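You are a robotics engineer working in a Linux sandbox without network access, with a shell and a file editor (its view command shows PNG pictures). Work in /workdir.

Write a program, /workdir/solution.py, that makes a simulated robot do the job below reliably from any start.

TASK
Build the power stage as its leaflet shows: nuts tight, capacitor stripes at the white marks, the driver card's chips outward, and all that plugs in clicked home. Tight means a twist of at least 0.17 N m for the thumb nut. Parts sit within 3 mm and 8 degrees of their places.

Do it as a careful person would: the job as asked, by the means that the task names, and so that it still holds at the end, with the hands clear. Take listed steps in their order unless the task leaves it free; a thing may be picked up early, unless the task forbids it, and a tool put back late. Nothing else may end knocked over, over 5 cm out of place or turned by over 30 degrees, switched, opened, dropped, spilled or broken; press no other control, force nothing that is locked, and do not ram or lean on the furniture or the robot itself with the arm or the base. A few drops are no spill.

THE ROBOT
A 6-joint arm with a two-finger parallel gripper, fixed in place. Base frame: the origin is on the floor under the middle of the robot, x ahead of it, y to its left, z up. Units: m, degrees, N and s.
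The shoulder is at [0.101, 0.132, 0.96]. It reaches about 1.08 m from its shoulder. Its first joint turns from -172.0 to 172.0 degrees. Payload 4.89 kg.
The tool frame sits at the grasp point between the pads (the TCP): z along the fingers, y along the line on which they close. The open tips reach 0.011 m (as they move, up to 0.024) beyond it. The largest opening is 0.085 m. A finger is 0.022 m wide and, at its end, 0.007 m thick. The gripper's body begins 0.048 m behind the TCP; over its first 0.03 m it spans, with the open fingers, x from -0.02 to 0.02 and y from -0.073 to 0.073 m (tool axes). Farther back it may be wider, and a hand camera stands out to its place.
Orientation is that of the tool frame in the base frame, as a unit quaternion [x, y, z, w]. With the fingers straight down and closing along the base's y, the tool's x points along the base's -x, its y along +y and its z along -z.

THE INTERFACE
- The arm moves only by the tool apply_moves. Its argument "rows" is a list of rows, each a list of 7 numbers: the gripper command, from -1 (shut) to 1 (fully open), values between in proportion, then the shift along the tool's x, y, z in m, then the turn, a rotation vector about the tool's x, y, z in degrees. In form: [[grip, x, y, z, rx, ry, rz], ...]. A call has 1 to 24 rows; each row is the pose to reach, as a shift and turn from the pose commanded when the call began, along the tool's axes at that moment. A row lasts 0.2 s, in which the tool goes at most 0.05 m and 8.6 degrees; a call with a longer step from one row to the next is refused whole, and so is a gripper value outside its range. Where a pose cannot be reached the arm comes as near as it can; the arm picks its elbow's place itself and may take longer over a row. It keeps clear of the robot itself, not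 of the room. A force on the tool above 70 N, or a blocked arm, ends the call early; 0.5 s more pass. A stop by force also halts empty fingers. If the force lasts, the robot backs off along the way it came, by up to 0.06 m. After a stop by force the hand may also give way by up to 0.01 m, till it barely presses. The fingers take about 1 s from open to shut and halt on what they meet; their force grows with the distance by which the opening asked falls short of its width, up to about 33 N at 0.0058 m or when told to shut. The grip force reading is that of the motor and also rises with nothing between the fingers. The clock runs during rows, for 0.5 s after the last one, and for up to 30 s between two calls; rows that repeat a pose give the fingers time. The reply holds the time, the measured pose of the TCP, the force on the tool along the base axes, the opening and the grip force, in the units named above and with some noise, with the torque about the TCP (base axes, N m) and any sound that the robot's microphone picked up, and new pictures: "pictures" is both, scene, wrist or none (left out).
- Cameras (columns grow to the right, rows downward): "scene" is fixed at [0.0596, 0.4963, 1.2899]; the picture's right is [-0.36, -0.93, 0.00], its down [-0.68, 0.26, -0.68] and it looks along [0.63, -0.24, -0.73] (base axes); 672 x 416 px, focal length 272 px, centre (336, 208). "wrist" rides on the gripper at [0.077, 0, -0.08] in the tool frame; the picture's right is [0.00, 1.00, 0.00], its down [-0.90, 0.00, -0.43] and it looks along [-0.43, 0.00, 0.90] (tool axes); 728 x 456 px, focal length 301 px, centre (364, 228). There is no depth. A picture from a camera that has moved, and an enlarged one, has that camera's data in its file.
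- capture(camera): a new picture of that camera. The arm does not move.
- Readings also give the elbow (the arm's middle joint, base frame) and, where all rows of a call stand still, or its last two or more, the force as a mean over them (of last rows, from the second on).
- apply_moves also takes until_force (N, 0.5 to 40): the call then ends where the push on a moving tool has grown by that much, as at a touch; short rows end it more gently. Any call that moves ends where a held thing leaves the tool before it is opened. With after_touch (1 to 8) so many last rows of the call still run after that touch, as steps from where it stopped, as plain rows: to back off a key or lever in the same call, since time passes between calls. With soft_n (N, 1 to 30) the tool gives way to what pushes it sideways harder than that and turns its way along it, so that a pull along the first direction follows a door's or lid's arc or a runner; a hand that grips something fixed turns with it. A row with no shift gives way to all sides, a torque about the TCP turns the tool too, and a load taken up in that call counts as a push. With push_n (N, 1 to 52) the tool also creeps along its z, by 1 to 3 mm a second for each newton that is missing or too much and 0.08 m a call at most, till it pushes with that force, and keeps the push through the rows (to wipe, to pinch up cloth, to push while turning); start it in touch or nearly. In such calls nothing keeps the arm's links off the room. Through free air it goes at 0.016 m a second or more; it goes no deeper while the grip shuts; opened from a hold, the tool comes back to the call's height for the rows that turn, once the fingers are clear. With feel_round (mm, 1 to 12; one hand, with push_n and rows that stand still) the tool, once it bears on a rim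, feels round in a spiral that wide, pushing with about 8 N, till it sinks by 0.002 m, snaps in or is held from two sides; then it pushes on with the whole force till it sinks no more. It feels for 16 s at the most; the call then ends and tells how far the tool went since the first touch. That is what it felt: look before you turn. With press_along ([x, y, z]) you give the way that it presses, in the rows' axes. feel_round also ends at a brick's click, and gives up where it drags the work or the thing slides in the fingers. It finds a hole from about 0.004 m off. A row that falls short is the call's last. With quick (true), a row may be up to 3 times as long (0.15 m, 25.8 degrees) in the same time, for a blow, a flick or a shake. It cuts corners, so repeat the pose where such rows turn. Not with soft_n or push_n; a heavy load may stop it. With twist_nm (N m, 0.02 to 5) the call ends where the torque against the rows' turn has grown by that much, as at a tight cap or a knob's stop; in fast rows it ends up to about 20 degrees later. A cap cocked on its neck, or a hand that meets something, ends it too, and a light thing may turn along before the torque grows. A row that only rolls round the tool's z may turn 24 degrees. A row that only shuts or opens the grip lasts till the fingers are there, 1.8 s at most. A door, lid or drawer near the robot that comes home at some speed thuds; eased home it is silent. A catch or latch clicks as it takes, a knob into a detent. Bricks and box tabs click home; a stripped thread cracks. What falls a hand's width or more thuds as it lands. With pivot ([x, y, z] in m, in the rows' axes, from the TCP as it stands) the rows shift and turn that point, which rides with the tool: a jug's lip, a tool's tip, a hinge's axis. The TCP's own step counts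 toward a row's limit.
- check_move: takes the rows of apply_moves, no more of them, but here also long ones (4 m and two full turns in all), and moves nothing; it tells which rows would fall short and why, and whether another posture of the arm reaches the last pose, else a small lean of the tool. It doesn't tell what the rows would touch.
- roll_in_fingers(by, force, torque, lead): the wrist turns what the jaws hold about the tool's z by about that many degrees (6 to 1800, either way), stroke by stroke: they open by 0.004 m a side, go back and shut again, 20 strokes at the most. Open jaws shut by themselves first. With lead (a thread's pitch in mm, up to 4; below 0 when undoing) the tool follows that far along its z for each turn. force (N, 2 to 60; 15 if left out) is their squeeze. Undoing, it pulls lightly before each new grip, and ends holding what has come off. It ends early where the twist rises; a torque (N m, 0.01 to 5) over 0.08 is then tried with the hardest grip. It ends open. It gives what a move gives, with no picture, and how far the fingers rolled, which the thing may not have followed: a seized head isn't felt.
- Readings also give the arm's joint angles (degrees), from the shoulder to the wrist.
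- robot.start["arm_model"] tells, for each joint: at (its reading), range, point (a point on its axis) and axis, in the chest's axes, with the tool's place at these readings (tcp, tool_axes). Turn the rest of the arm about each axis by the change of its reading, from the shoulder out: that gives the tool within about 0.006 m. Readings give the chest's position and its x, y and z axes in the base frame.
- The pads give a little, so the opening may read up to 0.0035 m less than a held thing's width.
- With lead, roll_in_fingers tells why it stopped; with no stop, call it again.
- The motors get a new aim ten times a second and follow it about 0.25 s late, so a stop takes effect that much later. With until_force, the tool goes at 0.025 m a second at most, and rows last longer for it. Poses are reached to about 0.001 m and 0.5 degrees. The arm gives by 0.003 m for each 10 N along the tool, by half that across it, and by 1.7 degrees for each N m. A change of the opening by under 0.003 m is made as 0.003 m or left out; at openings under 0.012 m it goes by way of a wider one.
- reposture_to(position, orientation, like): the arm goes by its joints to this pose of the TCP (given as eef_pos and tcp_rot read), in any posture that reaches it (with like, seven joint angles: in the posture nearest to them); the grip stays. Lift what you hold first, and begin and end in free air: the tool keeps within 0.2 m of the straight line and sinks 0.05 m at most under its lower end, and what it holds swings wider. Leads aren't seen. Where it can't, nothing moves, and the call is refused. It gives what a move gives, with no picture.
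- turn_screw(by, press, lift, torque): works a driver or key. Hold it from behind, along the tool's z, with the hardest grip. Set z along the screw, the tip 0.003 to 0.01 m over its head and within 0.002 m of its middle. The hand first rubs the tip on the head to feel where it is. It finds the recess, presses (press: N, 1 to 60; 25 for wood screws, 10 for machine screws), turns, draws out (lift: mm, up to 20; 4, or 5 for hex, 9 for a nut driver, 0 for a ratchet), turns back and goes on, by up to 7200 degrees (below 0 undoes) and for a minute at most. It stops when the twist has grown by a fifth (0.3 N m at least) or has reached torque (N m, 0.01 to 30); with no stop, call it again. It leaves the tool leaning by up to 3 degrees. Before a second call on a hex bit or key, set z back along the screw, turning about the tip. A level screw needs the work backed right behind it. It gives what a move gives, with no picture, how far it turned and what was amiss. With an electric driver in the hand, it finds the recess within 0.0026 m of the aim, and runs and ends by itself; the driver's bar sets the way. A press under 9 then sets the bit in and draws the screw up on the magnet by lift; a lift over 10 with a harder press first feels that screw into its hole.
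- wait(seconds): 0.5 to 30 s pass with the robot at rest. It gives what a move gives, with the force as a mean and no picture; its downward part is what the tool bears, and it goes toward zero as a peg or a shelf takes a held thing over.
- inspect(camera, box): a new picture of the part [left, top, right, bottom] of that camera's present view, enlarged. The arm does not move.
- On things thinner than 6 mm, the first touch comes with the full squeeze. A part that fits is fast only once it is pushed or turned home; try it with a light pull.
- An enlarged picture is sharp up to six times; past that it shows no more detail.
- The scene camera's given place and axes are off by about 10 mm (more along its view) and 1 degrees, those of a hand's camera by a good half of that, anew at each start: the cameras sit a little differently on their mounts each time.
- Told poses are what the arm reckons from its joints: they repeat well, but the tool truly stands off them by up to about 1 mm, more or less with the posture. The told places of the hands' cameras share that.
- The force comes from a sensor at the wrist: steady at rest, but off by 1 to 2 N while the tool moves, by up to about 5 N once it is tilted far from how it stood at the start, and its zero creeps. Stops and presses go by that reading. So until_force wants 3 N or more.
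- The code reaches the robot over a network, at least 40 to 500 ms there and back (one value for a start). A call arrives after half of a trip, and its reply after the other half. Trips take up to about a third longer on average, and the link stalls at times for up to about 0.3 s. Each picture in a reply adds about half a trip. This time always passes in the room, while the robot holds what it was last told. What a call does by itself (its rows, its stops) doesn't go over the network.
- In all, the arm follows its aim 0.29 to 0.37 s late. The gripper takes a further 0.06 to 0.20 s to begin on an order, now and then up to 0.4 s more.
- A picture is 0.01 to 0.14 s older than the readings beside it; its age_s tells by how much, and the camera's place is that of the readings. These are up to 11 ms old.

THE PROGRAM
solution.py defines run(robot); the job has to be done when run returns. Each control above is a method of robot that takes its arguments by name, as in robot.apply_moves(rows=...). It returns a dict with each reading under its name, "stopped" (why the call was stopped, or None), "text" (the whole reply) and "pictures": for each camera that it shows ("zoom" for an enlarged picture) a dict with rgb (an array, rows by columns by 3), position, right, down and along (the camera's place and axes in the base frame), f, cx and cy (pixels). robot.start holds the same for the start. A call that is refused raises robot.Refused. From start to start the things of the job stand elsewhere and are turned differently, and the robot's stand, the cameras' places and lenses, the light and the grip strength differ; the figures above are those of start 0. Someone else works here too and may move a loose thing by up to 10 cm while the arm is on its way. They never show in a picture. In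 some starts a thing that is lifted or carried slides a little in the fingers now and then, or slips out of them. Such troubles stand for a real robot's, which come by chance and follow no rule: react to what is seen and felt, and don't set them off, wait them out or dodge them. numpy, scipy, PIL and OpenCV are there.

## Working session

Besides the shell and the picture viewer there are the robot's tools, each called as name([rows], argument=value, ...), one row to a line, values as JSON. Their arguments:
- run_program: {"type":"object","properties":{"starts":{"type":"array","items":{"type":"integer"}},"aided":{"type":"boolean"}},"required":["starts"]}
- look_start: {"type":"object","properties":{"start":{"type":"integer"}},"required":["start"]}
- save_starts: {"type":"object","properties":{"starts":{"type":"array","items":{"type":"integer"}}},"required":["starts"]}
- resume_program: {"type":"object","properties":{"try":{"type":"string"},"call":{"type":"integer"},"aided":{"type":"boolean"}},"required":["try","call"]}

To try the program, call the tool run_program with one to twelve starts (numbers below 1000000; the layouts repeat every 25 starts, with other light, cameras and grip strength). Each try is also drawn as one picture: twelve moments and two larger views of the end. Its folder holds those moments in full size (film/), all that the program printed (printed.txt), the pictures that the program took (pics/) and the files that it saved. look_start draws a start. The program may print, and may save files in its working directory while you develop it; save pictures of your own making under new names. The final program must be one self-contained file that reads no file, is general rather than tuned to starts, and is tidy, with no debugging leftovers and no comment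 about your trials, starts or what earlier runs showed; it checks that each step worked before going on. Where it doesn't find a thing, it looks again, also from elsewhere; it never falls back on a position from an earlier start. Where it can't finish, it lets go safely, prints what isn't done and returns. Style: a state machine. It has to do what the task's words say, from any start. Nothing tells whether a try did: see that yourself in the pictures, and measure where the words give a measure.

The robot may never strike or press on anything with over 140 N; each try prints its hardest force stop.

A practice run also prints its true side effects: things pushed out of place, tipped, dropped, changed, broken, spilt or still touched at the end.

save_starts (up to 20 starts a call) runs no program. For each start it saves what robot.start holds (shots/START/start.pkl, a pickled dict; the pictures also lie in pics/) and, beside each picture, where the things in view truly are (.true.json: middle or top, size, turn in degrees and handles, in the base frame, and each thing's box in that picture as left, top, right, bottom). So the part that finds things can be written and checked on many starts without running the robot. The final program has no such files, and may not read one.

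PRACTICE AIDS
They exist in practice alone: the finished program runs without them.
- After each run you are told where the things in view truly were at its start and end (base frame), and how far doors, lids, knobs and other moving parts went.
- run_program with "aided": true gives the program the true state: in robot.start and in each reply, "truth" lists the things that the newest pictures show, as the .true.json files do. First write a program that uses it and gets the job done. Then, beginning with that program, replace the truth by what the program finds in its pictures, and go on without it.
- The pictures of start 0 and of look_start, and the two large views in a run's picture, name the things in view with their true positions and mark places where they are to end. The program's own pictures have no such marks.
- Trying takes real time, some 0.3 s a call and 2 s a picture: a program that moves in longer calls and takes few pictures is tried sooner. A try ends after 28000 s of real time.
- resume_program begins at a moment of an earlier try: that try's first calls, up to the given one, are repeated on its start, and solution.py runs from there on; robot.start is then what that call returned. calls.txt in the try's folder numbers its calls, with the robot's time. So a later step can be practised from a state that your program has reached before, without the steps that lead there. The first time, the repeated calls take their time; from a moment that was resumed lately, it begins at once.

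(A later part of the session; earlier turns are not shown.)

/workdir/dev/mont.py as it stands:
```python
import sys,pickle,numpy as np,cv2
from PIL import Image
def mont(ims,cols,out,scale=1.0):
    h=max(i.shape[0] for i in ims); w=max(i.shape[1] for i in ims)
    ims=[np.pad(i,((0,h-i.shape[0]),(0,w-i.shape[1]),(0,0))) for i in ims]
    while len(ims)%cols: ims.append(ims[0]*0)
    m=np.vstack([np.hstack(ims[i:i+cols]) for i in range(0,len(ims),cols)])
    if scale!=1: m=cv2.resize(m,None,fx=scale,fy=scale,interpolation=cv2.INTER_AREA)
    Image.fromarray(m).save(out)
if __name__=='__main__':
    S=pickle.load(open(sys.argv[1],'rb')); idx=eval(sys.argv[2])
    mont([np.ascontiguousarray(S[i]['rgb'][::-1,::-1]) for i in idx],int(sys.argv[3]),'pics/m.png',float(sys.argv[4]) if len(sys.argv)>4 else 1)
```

```bash
cd /workdir && ls && wc -l src/*.py && cat dev/hook.py && cat dev/lib.py && cat dev/why.py && cat mk.py
```

```text
dev
lg.py
mk.py
ov.py
pics
rep.py
runs
shots
solution.py
src
src_027
src_049
start0
   131 src/a_geom.py
   160 src/b_shapes.py
   178 src/c_models.py
   186 src/d_vision.py
   356 src/e_find.py
    76 src/f_hand.py
   173 src/g_arm.py
    72 src/h_eyes.py
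   317 src/i_plan.py
   467 src/j_job.py
  2116 total


# ======== development hooks
import pickle, time, os, builtins, traceback
np.set_printoptions(suppress=True, linewidth=200, precision=2)
_log = open('log.txt', 'w', buffering=1)
def log(*a): builtins.print(*a, file=_log)
def print(*a):
    log('!!', *a)
    if str(a[0]).startswith(('Not done', 'The power', 'Traceback')): builtins.print(*a)
LIMIT = 1100
class Proxy:
    def __init__(s, r): s.r, s.start, s.Refused, s.n, s.arm = r, r.start, r.Refused, 0, None
    def __getattr__(s, name):
        def call(**k):
            s.n += 1
            if s.n > LIMIT: raise RuntimeError('call limit')
            out = getattr(s.r, name)(**k)
            if name not in ('inspect', 'capture') and s.arm is not None:
                opts = {a: b for a, b in k.items() if a not in ('rows', 'press_along')}
                extra = {a: b for a, b in out.items() if not a.startswith('stopped') and a not in ('stopped','text','t','eef_pos','tcp_rot','contact_force','mean force','wrist_torque','grip_width','gripper_force','joint angles','elbow','pictures','chest position','chest axes','truth',"joints allow a turn about the tool's z of")}
                p = apply(inv(s.arm.station), np.array(out['eef_pos']) * 1000)
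                if opts or out['stopped'] or extra or np.linalg.norm(out['contact_force']) > 6:
                    log(f"   #{s.n} {name} {opts} p{p} F{s.arm.station[:3,:3].T @ out['contact_force']} w{out['grip_width']*1000:.1f} {(out['stopped'] or '').replace('the force on the tool changed by as much as', 'F')[:170]} {extra or ''}")
                if name == 'roll_in_fingers' and VERBOSE: log(out['wrist_torque'], out['text'].split('1.0]]')[-1])
            return out
        return call
def _over(v, bs, name, depth=None):
    im = v.rgb.copy()
    for b in bs:
        for p in v.project(apply(b.T, Outline(v, b, depth).rows[:, :3]))[0]:
            cv2.circle(im, (int(p[0] * 16), int(p[1] * 16)), 10, (255, 0, 255), -1, cv2.LINE_AA, 4)
    cv2.imwrite(name, np.ascontiguousarray(im[::-1, ::-1, ::-1]))
def _pp(T): return f"{T[:3,3]} r{rotvec(T[:3,:3])}"
_picture = Arm.picture
def picture(s, *a, **k):
    v = _picture(s, *a, **k); s.last = v; v.n = s.robot.n
    with open('views.pkl', 'ab') as f: pickle.dump(dict(n=v.n, f=v.f, pr=v.principal, T=v.T, tool=s.tool, w=s.opening), f)
    return v
Arm.picture = picture
_sight = Job.sight
def sight(s, *a):
    before = s.held.T.copy()
    try: return _sight(s, *a)
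    finally:
        d = s.held.T @ inv(before)
        log(f"   sight #{s.arm.last.n} moved {apply(s.held.T, s.held.shape.middle) - apply(before, s.held.shape.middle)} r{rotvec(d[:3,:3])} e{s.held.edges:.2f}")
        _over(s.arm.last, [Body(s.held.shape, s.arm.tool @ s.held.T)] + ([CHASSIS] if s.move.seated else []), f'o{s.arm.last.n:04d}.jpg')
Job.sight = sight
_off = Job.seat_offset
def seat_offset(s, v):
    o = _off(s, v); log('   offset', o); return o
Job.seat_offset = seat_offset
_rate = Search.rate
def rate(s, part):
    Search.last = _rate(s, part); return part
Search.rate = rate
_seen = Job.seen
def seen(s, part, views, *a):
    out = _seen(s, part, views, *a); f = Search.last
    log(f"   seen {part.kind} #{views[-1].n} {'ok' if out else 'NO'} d{f.centre - part.centre} r{gap(f.T, part.T)[1]:.1f} e{f.edges:.2f} c{f.colour:.2f} a{f.area / f.shape.least_area:.2f}")
    if not out: _over(views[-1], [f], f'o{views[-1].n:04d}.jpg')
    return out
Job.seen = seen
_letgo = Job.let_go
def let_go(s, *a):
    if s.held is not None: log('   let go at', _pp(s.arm.tool @ s.held.T))
    return _letgo(s, *a)
Job.let_go = let_go
_settle = Arm.settle
def settle(s, T, *a):
    n = s.robot.n; _settle(s, T, *a); log(f'   settle x{s.robot.n - n} err {s.tool[:3,3] - T[:3,3]} {gap(s.tool, T)[1]:.2f}')
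Arm.settle = settle
def _dump(j, state):
    d = {k: v for k, v in j.__dict__.items() if k not in ('robot', 'arm')}; d['views'] = []
    a = {k: v for k, v in j.arm.__dict__.items() if k not in ('robot', 'reply', 'last')}
    shapes = {id(k.shape): n for n, k in KINDS.items()}
    class P(pickle.Pickler):
        def persistent_id(s, o):
            if isinstance(o, Shape): return ('shape', shapes[id(o)])
            if isinstance(o, type) and globals().get(o.__name__) is o and o.__module__ == __name__: return ('class', o.__name__)
    with open(f'ck{j.robot.n:04d}.pkl', 'wb') as f: P(f).dump((state.name, d, a, j.robot.n, j.robot.start['arm_model']))
def _load(data):
    import io
    class U(pickle.Unpickler):
        def persistent_load(s, p): return KINDS[p[1]].shape if p[0] == 'shape' else globals()[p[1]]
    return U(io.BytesIO(data)).load()
_step = Job.step
def step(s, state):
    if state.name not in ('FIND_BENCH', 'CALIBRATE'):
        try: _dump(s, state)
        except Exception as e: log('dump failed', e)
    log(f"#{s.robot.n} t{s.arm.reply.get('t', 0):.0f} {state.name} {s.seat.kind if s.seat else ''}")
    if STOP and s.seat and eval(STOP): return None
    t0 = time.process_time(); nxt = _step(s, state); t0 = time.process_time() - t0
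    if t0 > 20: log(f'   cpu {t0:.0f}')
    if state.name == 'INSERT' and s.held: log(f'   height {s.height():.1f}')
    if state.name == 'CALIBRATE': log('   station', s.arm.station.tolist(), 'mount', _pp(s.arm.mount))
    if state.name in ('SURVEY', 'SEARCH'): log('   ', '; '.join(f'{p.kind} {p.centre.round()} {angle(p.T[:3,2],Z):.0f}' for p in s.stock.loose), [k for k in KINDS if s.stock.missing(k)])
    if state.name == 'LOCATE' and nxt is State.GRASP and s.move.goal is None: log('   snatch', s.part.centre, s.move.grip.hold.width, slant(s.part.T @ s.move.grip.T))
    elif state.name == 'LOCATE' and nxt is State.GRASP:
        p, m = s.part, s.move
        log(f'   {p.kind} {p.centre} tilt {angle(p.T[:3,2],Z):.1f} e{p.edges:.2f} c{p.colour:.2f} -> w{m.grip.hold.width} o{m.opening:.0f} {slant(p.T@m.grip.T):.0f}>{slant(m.goal@m.grip.T):.0f} cost {m.cost:.0f} goal {m.goal[:3,3]}')
    if state.name == 'GRASP' and s.held: log(f'   w{s.arm.opening} held {_pp(s.held.T @ s.move.grip.T)} at {s.part.centre}')
    return nxt
Job.step = step
def run(robot):
    r = Proxy(robot); state = State.FIND_BENCH
    if RESUME:
        import base64
        name, d, a, r.n, model = _load(base64.b64decode(RESUME[min(RESUME, key=lambda t: abs(t - robot.start['t']))]))
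        j = Job.__new__(Job); j.__dict__.update(d); j.robot = r; j.arm = Arm.__new__(Arm); j.arm.__dict__.update(a); j.arm.robot = r; j.arm.reply = robot.start
        r.start = dict(robot.start, arm_model=model); state = State[name]
        if PATCH: exec(PATCH, globals(), dict(j=j))
    else: j = Job(r)
    r.arm = j.arm
    try: j.run(state)
    except Exception: print(traceback.format_exc())
import os; os.environ["OMP_NUM_THREADS"]=os.environ["OPENBLAS_NUM_THREADS"]="1"
import glob,pickle,sys,time,os
for _f in sorted(glob.glob('/workdir/src/*.py')): exec(compile(open(_f).read(),_f,'exec'))
from PIL import Image
sys.path.insert(0,'/workdir/dev')
from mont import mont
np.set_printoptions(suppress=True,linewidth=170,precision=3)
RUNS=(0,2,3,4,5,7,8,9,13,15,16,17)
def over(v,bs,depth=None,sc=1,col=(255,0,255)):
    im=cv2.resize(v.rgb,None,fx=sc,fy=sc,interpolation=cv2.INTER_CUBIC)
    for b in bs:
        for p in v.project(apply(b.T,Outline(v,b,depth).rows[:,:3]))[0]: cv2.circle(im,(int(((p[0]+.5)*sc-.5)*16),int(((p[1]+.5)*sc-.5)*16)),14,col,-1,cv2.LINE_AA,4)
    return np.ascontiguousarray(im[::-1,::-1])
def ortho(v,o,ex,ey,xr,yr,res=5,tick=10):
    xs=np.arange(xr[0],xr[1],1/res); ys=np.arange(yr[1],yr[0],-1/res)
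    P=np.array(o)+xs[None,:,None]*np.array(ex)+ys[:,None,None]*np.array(ey)
    uv=v.project(P)[0].astype(np.float32)
    im=cv2.remap(v.rgb,uv[...,0],uv[...,1],cv2.INTER_CUBIC)
    ov=im.copy()
    for x in range(int(np.ceil(xr[0]/tick))*tick,int(xr[1]),tick):
        k=round((x-xr[0])*res); cv2.line(ov,(k,0),(k,im.shape[0]),(255,0,255),1); cv2.putText(im,str(x),(k+2,11),0,.4,(255,255,0),1); cv2.putText(ov,str(x),(k+2,11),0,.4,(255,255,0),1)
    for y in range(int(np.ceil(yr[0]/tick))*tick,int(yr[1]),tick):
        k=round((yr[1]-y)*res); cv2.line(ov,(0,k),(im.shape[1],k),(255,0,255),1); cv2.putText(im,str(y),(2,k-2),0,.4,(255,255,0),1); cv2.putText(ov,str(y),(2,k-2),0,.4,(255,255,0),1)
    return cv2.addWeighted(im,.6,ov,.4,0)
def load(n):
    S=pickle.load(open(f'/workdir/runs/008_start{n}/shots.pkl','rb')); st,m=pickle.load(open('/workdir/dev/cal8.pkl','rb'))[n]; V=[]
    for s in S:
        v=View(s); v.T=inv(st)@v.told@m; v.tag=s['tag']; v.tool=inv(st)@pose(np.array(s['eef'])*1000,Rotation.from_quat(s['rot']).as_matrix()); V.append(v)
    return V,[(t['name'],apply(inv(st),np.array(t['centre'])*1000),wrap(t['yaw']-heading(st[:3,0])),t['tilt']) for t in S[0]['start']]
KN=['plate','module','plate','module','fan','nut','nut','nut','nut','red bar','blue bar','capacitor','capacitor','capacitor','transformer','relay']
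def mkview(s):
    v=View.__new__(View); v.rgb=s['rgb']; v.f=s['f']; v.principal=s['pr']; v.size=np.array(v.rgb.shape[1::-1]); v.T=v.told=s['T']; v.likelihood=None
    v.hand=[Body(fingers_shape(s['w']),s['tool'])]; v.tool=s['tool']; return v
NAME={'pink insulator plate':'plate','white switching module':'module','small square fan':'fan','thumb nut':'nut','red bus bar':'red bar','blue bus bar':'blue bar','striped capacitor':'capacitor','main transformer':'transformer','orange start relay':'relay'}
def ck(f):
    import io
    class U(pickle.Unpickler):
        def persistent_load(s, p): return KINDS[p[1]].shape if p[0] == 'shape' else globals()[p[1]]
    name,d,a,n,model=U(open(glob.glob(f)[0],'rb')).load()
    j=Job.__new__(Job); j.__dict__.update(d); j.arm=Arm.__new__(Arm); j.arm.__dict__.update(a); k=j.stock.__dict__.setdefault("skyline",Skyline()); j.stock.skyline=Skyline(inv(k.back) if k.half<300 else None); return j
def views(run):
    r='/workdir/runs/'+run; f=open(r+'/views.pkl','rb'); out={}; L=[]
    while True:
        try: L.append(pickle.load(f))
        except EOFError: break
    P=sorted(glob.glob(r+'/pics/*_zoom.png'),key=lambda p:int(os.path.basename(p).split('_')[0]))[-len(L):]
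    class D(dict):
        def __getitem__(s,n):
            d,p=dict.__getitem__(s,n); d['rgb']=np.array(Image.open(p).convert('RGB')); return mkview(d)
    return D({d['n']:(d,p) for d,p in zip(L,P)})
"""why.py run call kind"""
exec(open('/workdir/dev/lib.py').read())
j=ck(f'runs/{sys.argv[1]}/ck{int(sys.argv[2]):04d}.pkl')
p=j.part if j.part in j.stock.loose else [p for p in j.stock.loose if p.kind==j.seat.kind][0]
print(p.kind,p.centre,p.T[:3,:3].round(2).tolist())
t=time.time(); m=j.plan(p); print(m and (m.grip.hold.width,m.opening,slant(p.T@m.grip.T),slant(m.goal@m.grip.T),m.seated,m.cost,angle(m.goal[:3,2],Z)),time.time()-t)
P=Planner(j.arm,j.stock,p,j.seat); rows=[]
for g,c in P.candidates(p.T):
    T=p.T@g.T
    if P.reachable(T): rows.append((round(min(P.room.hand_clearance(T,g.hold.width),P.way_in(T,g.hold.width+5,-5)),1),g.hold.width,round(slant(T)),round(c),round(hand_distance(apply(inv(g.T),p.shape.cloud),g.hold.width+5).min(),1),P.take(g,p.T)))
for r in sorted([r for r in rows if r[4]>0.5],key=lambda r:-r[0])[:8]: print(r)
t=time.time(); m=Planner(j.arm,j.stock,p,None,j.tried).snatch(); print('snatch',m and (m.grip.hold.width,m.grip.hold.centre,m.opening,slant(p.T@m.grip.T),m.cost),time.time()-t)
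"""mk.py [final] [ck=027_start44:759,...] [stop=expr|kind] [patch=code] [extra=file]"""
import sys,glob,base64,re
a=dict(x.split('=',1) if '=' in x else (x,1) for x in sys.argv[1:])
s=''.join(open(f).read() for f in sorted(glob.glob('/workdir/src/*.py')))
if 'final' not in a:
    R={}
    for c in a['ck'].split(',') if 'ck' in a else ():
        r,n=c.split(':'); t=re.findall(rf'^#{n} t(\d+) ',open(f'/workdir/runs/{r}/log.txt').read(),re.M)[-1]
        R[int(t)]=base64.b64encode(open(f'/workdir/runs/{r}/ck{int(n):04d}.pkl','rb').read())
    if a.get('stop')=='kind': a['stop']='s.seat.kind != s.first'; a['patch']='j.first=j.seat.kind;'+a.get('patch','')
    s+=f"\nRESUME={R!r}\nSTOP={a.get('stop')!r}\nPATCH={a.get('patch')!r}\nVERBOSE={'v' in a}\n"+open('/workdir/dev/hook.py').read()
    if 'extra' in a: s+='\n'+open(a['extra']).read()
compile(s,'solution.py','exec'); open('/workdir/solution.py','w').write(s)
```

```bash
cd /workdir && cat src/i_plan.py
```

```text
# ---------------------------------------------------------------- planning a move

@dataclass(eq=False)
class Hold:
    """Two opposite faces of a part for the pads."""
    axis: np.ndarray  # the line on which the fingers close
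    centre: tuple
    width: float
    bites: tuple      # how far the fingertips may reach past the centre, the best first
    cost: float = 0.0
    turns: tuple = range(0, 360, 10)  # of the fingers about that line
    flat: np.ndarray = None           # the normal of a thin part, whose edges the fingers reach by skimming what it lies on


def leaning(most, about=0):
    return [turn + lean for turn in (about, about + 180) for lean in range(-most, most + 1, 10)]


def round_holds(*measures):
    return [Hold(rot(Z, turn) @ X, *measures) for turn in range(0, 180, 10)]


BAR_HOLDS = [hold for x in (-30, 30) for hold in (Hold(X, (x, 0, 12), 24, (6.5, 3)), Hold(X, (x, 0, 16), 24, (2, 0, -2), 12),
                                                  Hold(Y, (x, 0, 12), 14, (6.5, 3), 25), Hold(Z, (x, 0, 10.1), 20.2, (4, 0), 30))]
BAR_HOLDS += [Hold(Z, (x, 0, 1.5), 3, (2, 0), 30 + abs(x)) for x in (0, -57, 57, -66, 66)]
BAR_HOLDS += [Hold(Y, (x, 0, 1.5), 14, (4, 1), 50 + abs(x) / 2, leaning(10)) for x in range(-66, 67, 4)]
PLATE_HOLDS = [hold for y in (0, -12, 12, -24, 24, -38, 38)
               for hold in (Hold(X, (0, y, 1), 38, (4,), abs(y), leaning(20)), Hold(X, (0, y, 1), 38, (-0.8,), 100 + abs(y), leaning(30), Z),
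                            Hold(Z, (0, y, 1), 2, (0, -12), 200))]
HOLDS = {
    "plate": PLATE_HOLDS,
    "module": [Hold(X, (0, 0, 15), 33, (8, 4)), Hold(Y, (0, 0, 17), 62, (8, 4), 15), Hold(X, (0, 0, 2.5), 34, (6, 3), 40)],
    "nut": round_holds((0, 0, 35.5), 24.3, (7, 4, 2)) + round_holds((0, 0, 14), 10.8, (5,), 20, range(130, 231, 10))
    + round_holds((0, 0, 10), 10.8, (4, 2), 60, leaning(20, 90)),
    "red bar": BAR_HOLDS,
    "blue bar": BAR_HOLDS,
    "capacitor": round_holds((0, 0, 36), 35, (8, 4)) + round_holds((0, 0, 22), 35, (8, 4), 12) + [Hold(Z, (0, 0, 25), 50.3, (8, 4), 15)],
    "relay": [Hold(X, (0, 0, 20), 28, (7, 4, 1.5)), Hold(Y, (0, 0, 20), 22, (7, 4, 1.5), 4), Hold(Z, (0, 0, 15), 30, (6, 2), 4)],
    "transformer": [Hold(X, (0, 0, 40), 55.4, (10, 5)), Hold(X, (0, 0, 24), 55.4, (8, 4), 12), Hold(Y, (0, 0, 32), 42, (8, 4), 15),
                    Hold(Z, (0, 0, 27.9), 55.8, (8, 4), 20)],
    "card": [Hold(Y, (0, -1.5, 41), 5, (7, 3)), Hold(X, (0, 0, 38), 60, (6,), 60),
             Hold(X, (0, 0, 36), 60, (-0.8,), 100, leaning(60, 90), Y), Hold(Z, (0, 0, 26), 52, (-0.8,), 110, leaning(30, 90), Y)],
    "fan": [Hold(Y, (0, 0, 44), 60, (8, 4)), Hold(X, (0, 0, 50), 25, (5,), 5), Hold(Z, (0, 0, 30), 60, (8, 4), 5)],
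}


def sits_in(part, seat, far=2.5, turn=7.0):
    gaps = [gap(part.T, pose(seat.place) @ S) for S in equivalents(seat.kind)]
    return part.kind == seat.kind and any(off < far and (angle(part.T[:3, 2], Z) if part.kind == "nut" else by) < turn for off, by in gaps)


def blocks(part, seat):
    """Whether a loose part lies in or over the seat, or where the fingers have to be."""
    points = apply(part.T, part.shape.cloud)
    return any(KINDS[seat.kind].shape.distance(points - seat.place - lift * Z).min() < 14 for lift in (12, 30))


@dataclass(eq=False)
class Grip:
    hold: Hold
    T: np.ndarray  # the tool in the part's frame
    cost: float


@lru_cache
def grips_for(kind):
    grips = []
    for hold in HOLDS[kind]:
        for turn in hold.turns:
            along = inward = rot(hold.axis, turn) @ (X if hold.axis[2] else -Z)
            tcp = hold.centre - tip_reach(hold.width) * along
            if hold.flat is not None:
                inward, across = np.sign(along @ hold.flat) * hold.flat, np.cross(hold.axis, along)
                tcp -= 11 * np.sign(round(across @ inward, 6)) * across
            grips += [Grip(hold, pose(tcp + bite * inward, frame(side * hold.axis, along)), hold.cost + 8 * rank)
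                      for rank, bite in enumerate(hold.bites) for side in (1, -1)]
    return grips


@lru_cache
def askew_grips(kind):
    """Grips that are not square to the part's faces."""
    grips = []
    for grip in grips_for(kind):
        pads = pose(grip.hold.centre, grip.T[:3, :3])
        grips += [Grip(grip.hold, pads @ pose(R=rot(axis, turn)) @ inv(pads) @ grip.T, grip.cost)
                  for axis in (X, Z) for turn in (-20, 20) if grip.hold.flat is None]
    return grips


def way_out(held, tool, opening, room, rng):
    """Tool poses that lift the held part with the sidestep and turn by which it best gets past what overhangs it."""
    middle = tool @ held.T @ pose(held.shape.middle)

    def way(step):
        turned = shifted(middle @ twist(np.r_[0, 0, 0, step[3:] * 45 / held.shape.levers]), step[:3]) @ inv(middle) @ tool
        return [blend(tool, shifted(turned, 4 * Z), share) for share in (0.35, 0.7)] + [shifted(turned, up * Z) for up in range(4, 29, 3)]

    def friction(step):
        gaps = [(room.body_clearance(Body(held.shape, T @ held.T), 1.5, True), room.hand_clearance(T, opening, 1.5)) for T in way(step)]
        return np.square(1.5 - np.array(gaps)).sum() + 0.05 * np.linalg.norm(step)

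    best = np.zeros(6)
    for spread in (3, 2, 1, 0.5):
        best = min([best, *(best + rng.normal(0, spread, (30, 6)) * (1, 1, 0.3, 2, 2, 2))], key=friction)
    return way(best)


@lru_cache(512)
def toppled(kind, *down):
    """The direction of a part that ends up down when it is let go with this one down."""
    corners = KINDS[kind].shape.corners - KINDS[kind].shape.middle
    for _ in range(1000):
        down = unit(down - 0.0004 * corners[np.argmax(corners @ down)])
    return down


def slant(T):
    """How far the fingers are from pointing straight down."""
    return float(np.degrees(np.arccos(np.clip(-T[2, 2], -1, 1))))


@dataclass
class Move:
    """Takes a part with a grip, from an opening of the fingers, and brings it to a pose."""
    grip: Grip
    opening: float
    goal: np.ndarray
    seated: bool
    cost: float


class Planner:
    """Finds a move that mounts a part, or else one that sets it down in a handier way.

    It shuns the tool poses that have been tried. A part that is in the fingers already comes with its grip.
    """
    APPROACH, RELEASE = 45.0, 6.0

    def __init__(self, arm, stock, part, seat, tried=(), grip=None, least=0.8):
        self.arm, self.stock, self.part, self.seat, self.tried, self.grip = arm, stock, part, seat, tried, grip
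        self.room, self.same, self.taken, self.least = stock.room(part), equivalents(part.kind), {}, least

    def reachable(self, T):
        return all(self.arm.joints(at) is not None for at in (T, backed(T, self.APPROACH), shifted(T, 30 * Z)))

    def way_in(self, T, opening, least):
        """The hand's clearance on its straight way to the pose."""
        clearance = 10.0
        for back in (0, 10, 25, self.APPROACH):
            clearance = min(clearance, self.room.hand_clearance(backed(T, back), opening))
            if clearance < least:
                break
        return clearance

    def take(self, grip, P):
        """The cost and the opening for taking the part at the pose P with the grip, or None."""
        T, width, best, least = P @ grip.T, grip.hold.width, None, self.least if grip.hold.flat is None else 0.3
        if self.grip:
            return 0, width
        if not self.reachable(T):
            return None
        closed = self.room.hand_clearance(T, width)
        own = apply(inv(grip.T), self.part.shape.cloud)
        if closed < least or hand_distance(own, width)[2:].min() < 2:
            return None
        for spare, cost in ((14, 0), (8, 10), (5, 30)):
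            opening = min(width + spare, OPEN)
            clearance = min(self.way_in(T, opening, least), hand_distance(own, opening).min())
            if clearance >= least:
                option = (cost + 8 * max(4 - clearance, 0) + 6 * max(2.5 - closed, 0), opening)
                best = min(best or option, option)
                if clearance > 3:
                    break
        return best

    def hover(self, grip, down):
        """How far above the ground the part has to be let go, with this direction of it down, for the hand to stay clear."""
        hand = apply(grip.T, np.vstack([hand_corners(grip.hold.width + wider) for wider in (0, self.RELEASE)]))
        return max((hand @ down).max() + 0.8 - (self.part.shape.corners @ down).max(), 0)

    def leave(self, grip, goal):
        """The cost of letting go of the part at the goal, or None."""
        T = goal @ grip.T
        if not self.reachable(T):
            return None
        clearance = self.way_in(T, grip.hold.width + self.RELEASE, 0.4)
        return 6 * max(3 - clearance, 0) if clearance >= 0.4 else None

    def cheapest(self, P, options, seated, handy=lambda goal: True):
        """The best of the options (least cost, grip, possible goals) that brings the part from the pose P to a handy goal."""
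        best = None
        for least, grip, goals in sorted(options, key=lambda option: option[0]):
            if best and least >= best.cost:
                break
            key = (grip, P.tobytes())
            if key not in self.taken:
                self.taken[key] = self.take(grip, P)
            if self.taken[key] is None or (best and least + self.taken[key][0] >= best.cost):
                continue
            for extra, goal in goals(grip):
                cost = least + self.taken[key][0] + extra
                if best and cost >= best.cost:
                    break
                leaving = self.leave(grip, goal)
                if leaving is not None and (not best or cost + leaving < best.cost) and handy(goal):
                    best = Move(grip, self.taken[key][1], goal, seated, cost + leaving)
        return best

    def candidates(self, P, grips=grips_for):
        """The grips that come from above, with what each costs for the part at the pose P."""
        for grip in [self.grip] if self.grip else grips(self.part.kind):
            T = P @ grip.T
            if self.grip or T[2, 2] < -0.45:
                shunned = sum(np.linalg.norm(T[:3, 3] - old[:3, 3]) < 12 and gap(T, old)[1] < 20 for old in self.tried)
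                yield grip, grip.cost + slant(T) ** 2 / 90 + 60 * abs(T[2, 1]) + 30 * shunned

    def mounting(self, P, steepest):
        """A move from the pose P to the seat, with the fingers no more than so far from upright there."""
        def goals(grip):
            poses = [pose(self.seat.place + (self.hover(grip, -S[2, :3]) if self.part.kind == "plate" else 0) * Z) @ S
                     for S in self.same if slant(S @ grip.T) <= steepest and (S @ grip.T)[2, 0] > -0.55]
            return sorted(((self.awkward(goal @ grip.T), goal) for goal in poses), key=lambda pair: pair[0])

        slants = lambda grip: min(slant(S @ grip.T) for S in (self.same[:1] if self.part.kind == "nut" else self.same))
        return self.cheapest(P, [(cost + 0.8 * slants(grip), grip, goals) for grip, cost in self.candidates(P) if slants(grip) <= steepest], True)

    def awkward(self, T):
        """A cost for having the camera on the far side of the hand, or under it."""
        return 3 * (1 + T[:3, 0] @ self.arm.outward(T[:3, 3])) + 45 * (T[2, 0] < -0.55)

    @cached_property
    def spots(self):
        """Free places on the board, with a cost for being cramped, far from the part or the robot, near the edge, or used before."""
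        grid = np.array([(x, y, 0.0) for x in range(-390, 391, 15) for y in range(-165, 96, 15)])
        things = self.room.points[self.room.points[:, 2] > 0.5]
        space = cKDTree(things[:, :2]).query(grid[:, :2])[0] - np.linalg.norm(self.part.shape.corners[:, :2], axis=1).max()
        reach = np.linalg.norm((apply(self.arm.station, grid) - self.arm.kinematics.origin)[:, :2], axis=1)
        cost = 0.8 * np.maximum(35 - space, 0) + 0.04 * np.linalg.norm(grid - self.part.centre, axis=1) + 0.2 * np.maximum(reach - 790, 0)
        cost += 0.3 * np.maximum(-120 - grid[:, 1], 0) + 40 * sum(np.linalg.norm(grid[:, :2] - T[:2, 3], axis=1) < 45 for T in self.tried)
        spots = []
        for k in np.argsort(cost):
            if space[k] > 6 and ground_level(grid[k]) == 0 and all(np.linalg.norm(grid[k] - spot) > 40 for _, spot in spots):
                spots.append((cost[k], grid[k]))
        return spots[:10]

    def resting(self, grip, down):
        """Poses on the free places with this direction of the part down, each with its cost, the cheapest first."""
        R = frame(grip.hold.axis, -down).T
        corners = self.part.shape.corners @ R.T
        under = np.r_[(R @ self.part.shape.middle)[:2], corners[:, 2].min() - self.hover(grip, down)]
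        poses = [(cost, pose(spot, rot(Z, turn)) @ pose(-under, R)) for cost, spot in self.spots for turn in range(0, 360, 20)]
        return sorted(((cost + self.awkward(goal @ grip.T), goal) for cost, goal in poses), key=lambda pair: pair[0])

    def setting(self, P, downs, handy=lambda goal: True, level=True):
        """A move from the pose P to a free place, with one of the grip's downs(grip) directions down, and the jaws level or not."""
        options, highest = [], 0 if level and self.part.kind not in ("plate", "card") else 12
        for grip, cost in self.candidates(P):
            for down in downs(grip):
                lean, roll, tall = angle(grip.T[:3, 2], down), abs(down @ grip.hold.axis), np.ptp(self.part.shape.corners @ down)
                if lean < 76 and roll < (0.1 if level else 0.75) and (lean < 35 or grip.T[:3, 0] @ down < 0) and tall < 102:
                    hover = self.hover(grip, down)
                    if hover <= highest:
                        options.append((cost + lean ** 2 / 160 + 30 * roll + 3 * hover, grip, lambda grip, down=down: self.resting(grip, down)))
        return self.cheapest(P, options, False, handy)

    def forward(self, P):
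        """A move from the pose P that mounts the part or stands it upright, or None."""
        stands = self.part.kind not in ("nut", "card")
        upright = np.unique(-SAME[self.part.kind][:, :, 2].round(), axis=0)
        move = None
        if self.seat and (self.grip or not stands or min(angle(P[:3, :3] @ down, -Z) for down in upright) < 35):
            move = self.mounting(P, 31 if stands else 61)
        return move or (self.setting(P, lambda grip: upright) if stands else None)

    def plan(self):
        """The move to make, or None: one that gets on, else one that lays the part down handily, else one that lets it topple.

        Without a seat, the part is only to be put out of the way.
        """
        ahead, verdicts = Planner(self.arm, self.stock, self.part, self.seat, least=2.5), {}

        def handy(goal):
            if not 0.3 < -goal[:3, 2] @ self.arm.outward(goal[:3, 3]) < 0.9:
                return False
            if self.seat and len(verdicts) < 25 and goal.tobytes() not in verdicts:
                verdicts[goal.tobytes()] = ahead.forward(goal) is not None
            return verdicts.get(goal.tobytes(), True)

        def sideways(grip):
            downs = [s * side for s in (1, -1) for side in ([X, Y] if grip.hold.axis[2] else [np.cross(grip.hold.axis, Z)])]
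            return [down for down in downs if toppled(kind, *down)[2] < 0.4]

        def tipping(tip):
            downs = [-P[:3, :3].T @ rot(Z, turn) @ rot(X, tip) @ Z for turn in range(0, 360, 30)]
            return [down for down in downs if toppled(kind, *down)[2] < 0.4 and toppled(kind, *down) @ P[2, :3] > -0.9]

        kind, P = self.part.kind, self.part.T
        move, stuck = self.forward(P), len(self.tried) % 4 == 3
        if not move and not stuck:
            move = self.setting(P, sideways, handy)
        cramped = self.room.body_clearance(self.part, standing=True) < 4
        for tip in (105,) * stuck + ((0, 42, 75) if cramped else (75, 42, 0)):
            if not move:
                downs = tipping(tip) if tip else [-P[2, :3]]
                move = self.setting(P, lambda grip: downs, level=False)
        return move

    def snatch(self):
        """The last resort, or None: a move without a goal, which takes the part askew to put it aside."""
        for grip, cost in sorted(self.candidates(self.part.T, askew_grips), key=lambda pair: pair[1])[:4000]:
            taken = self.take(grip, self.part.T)
            if taken and taken[0] < 40:
                return Move(grip, taken[1], None, False, cost)
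        return None
```

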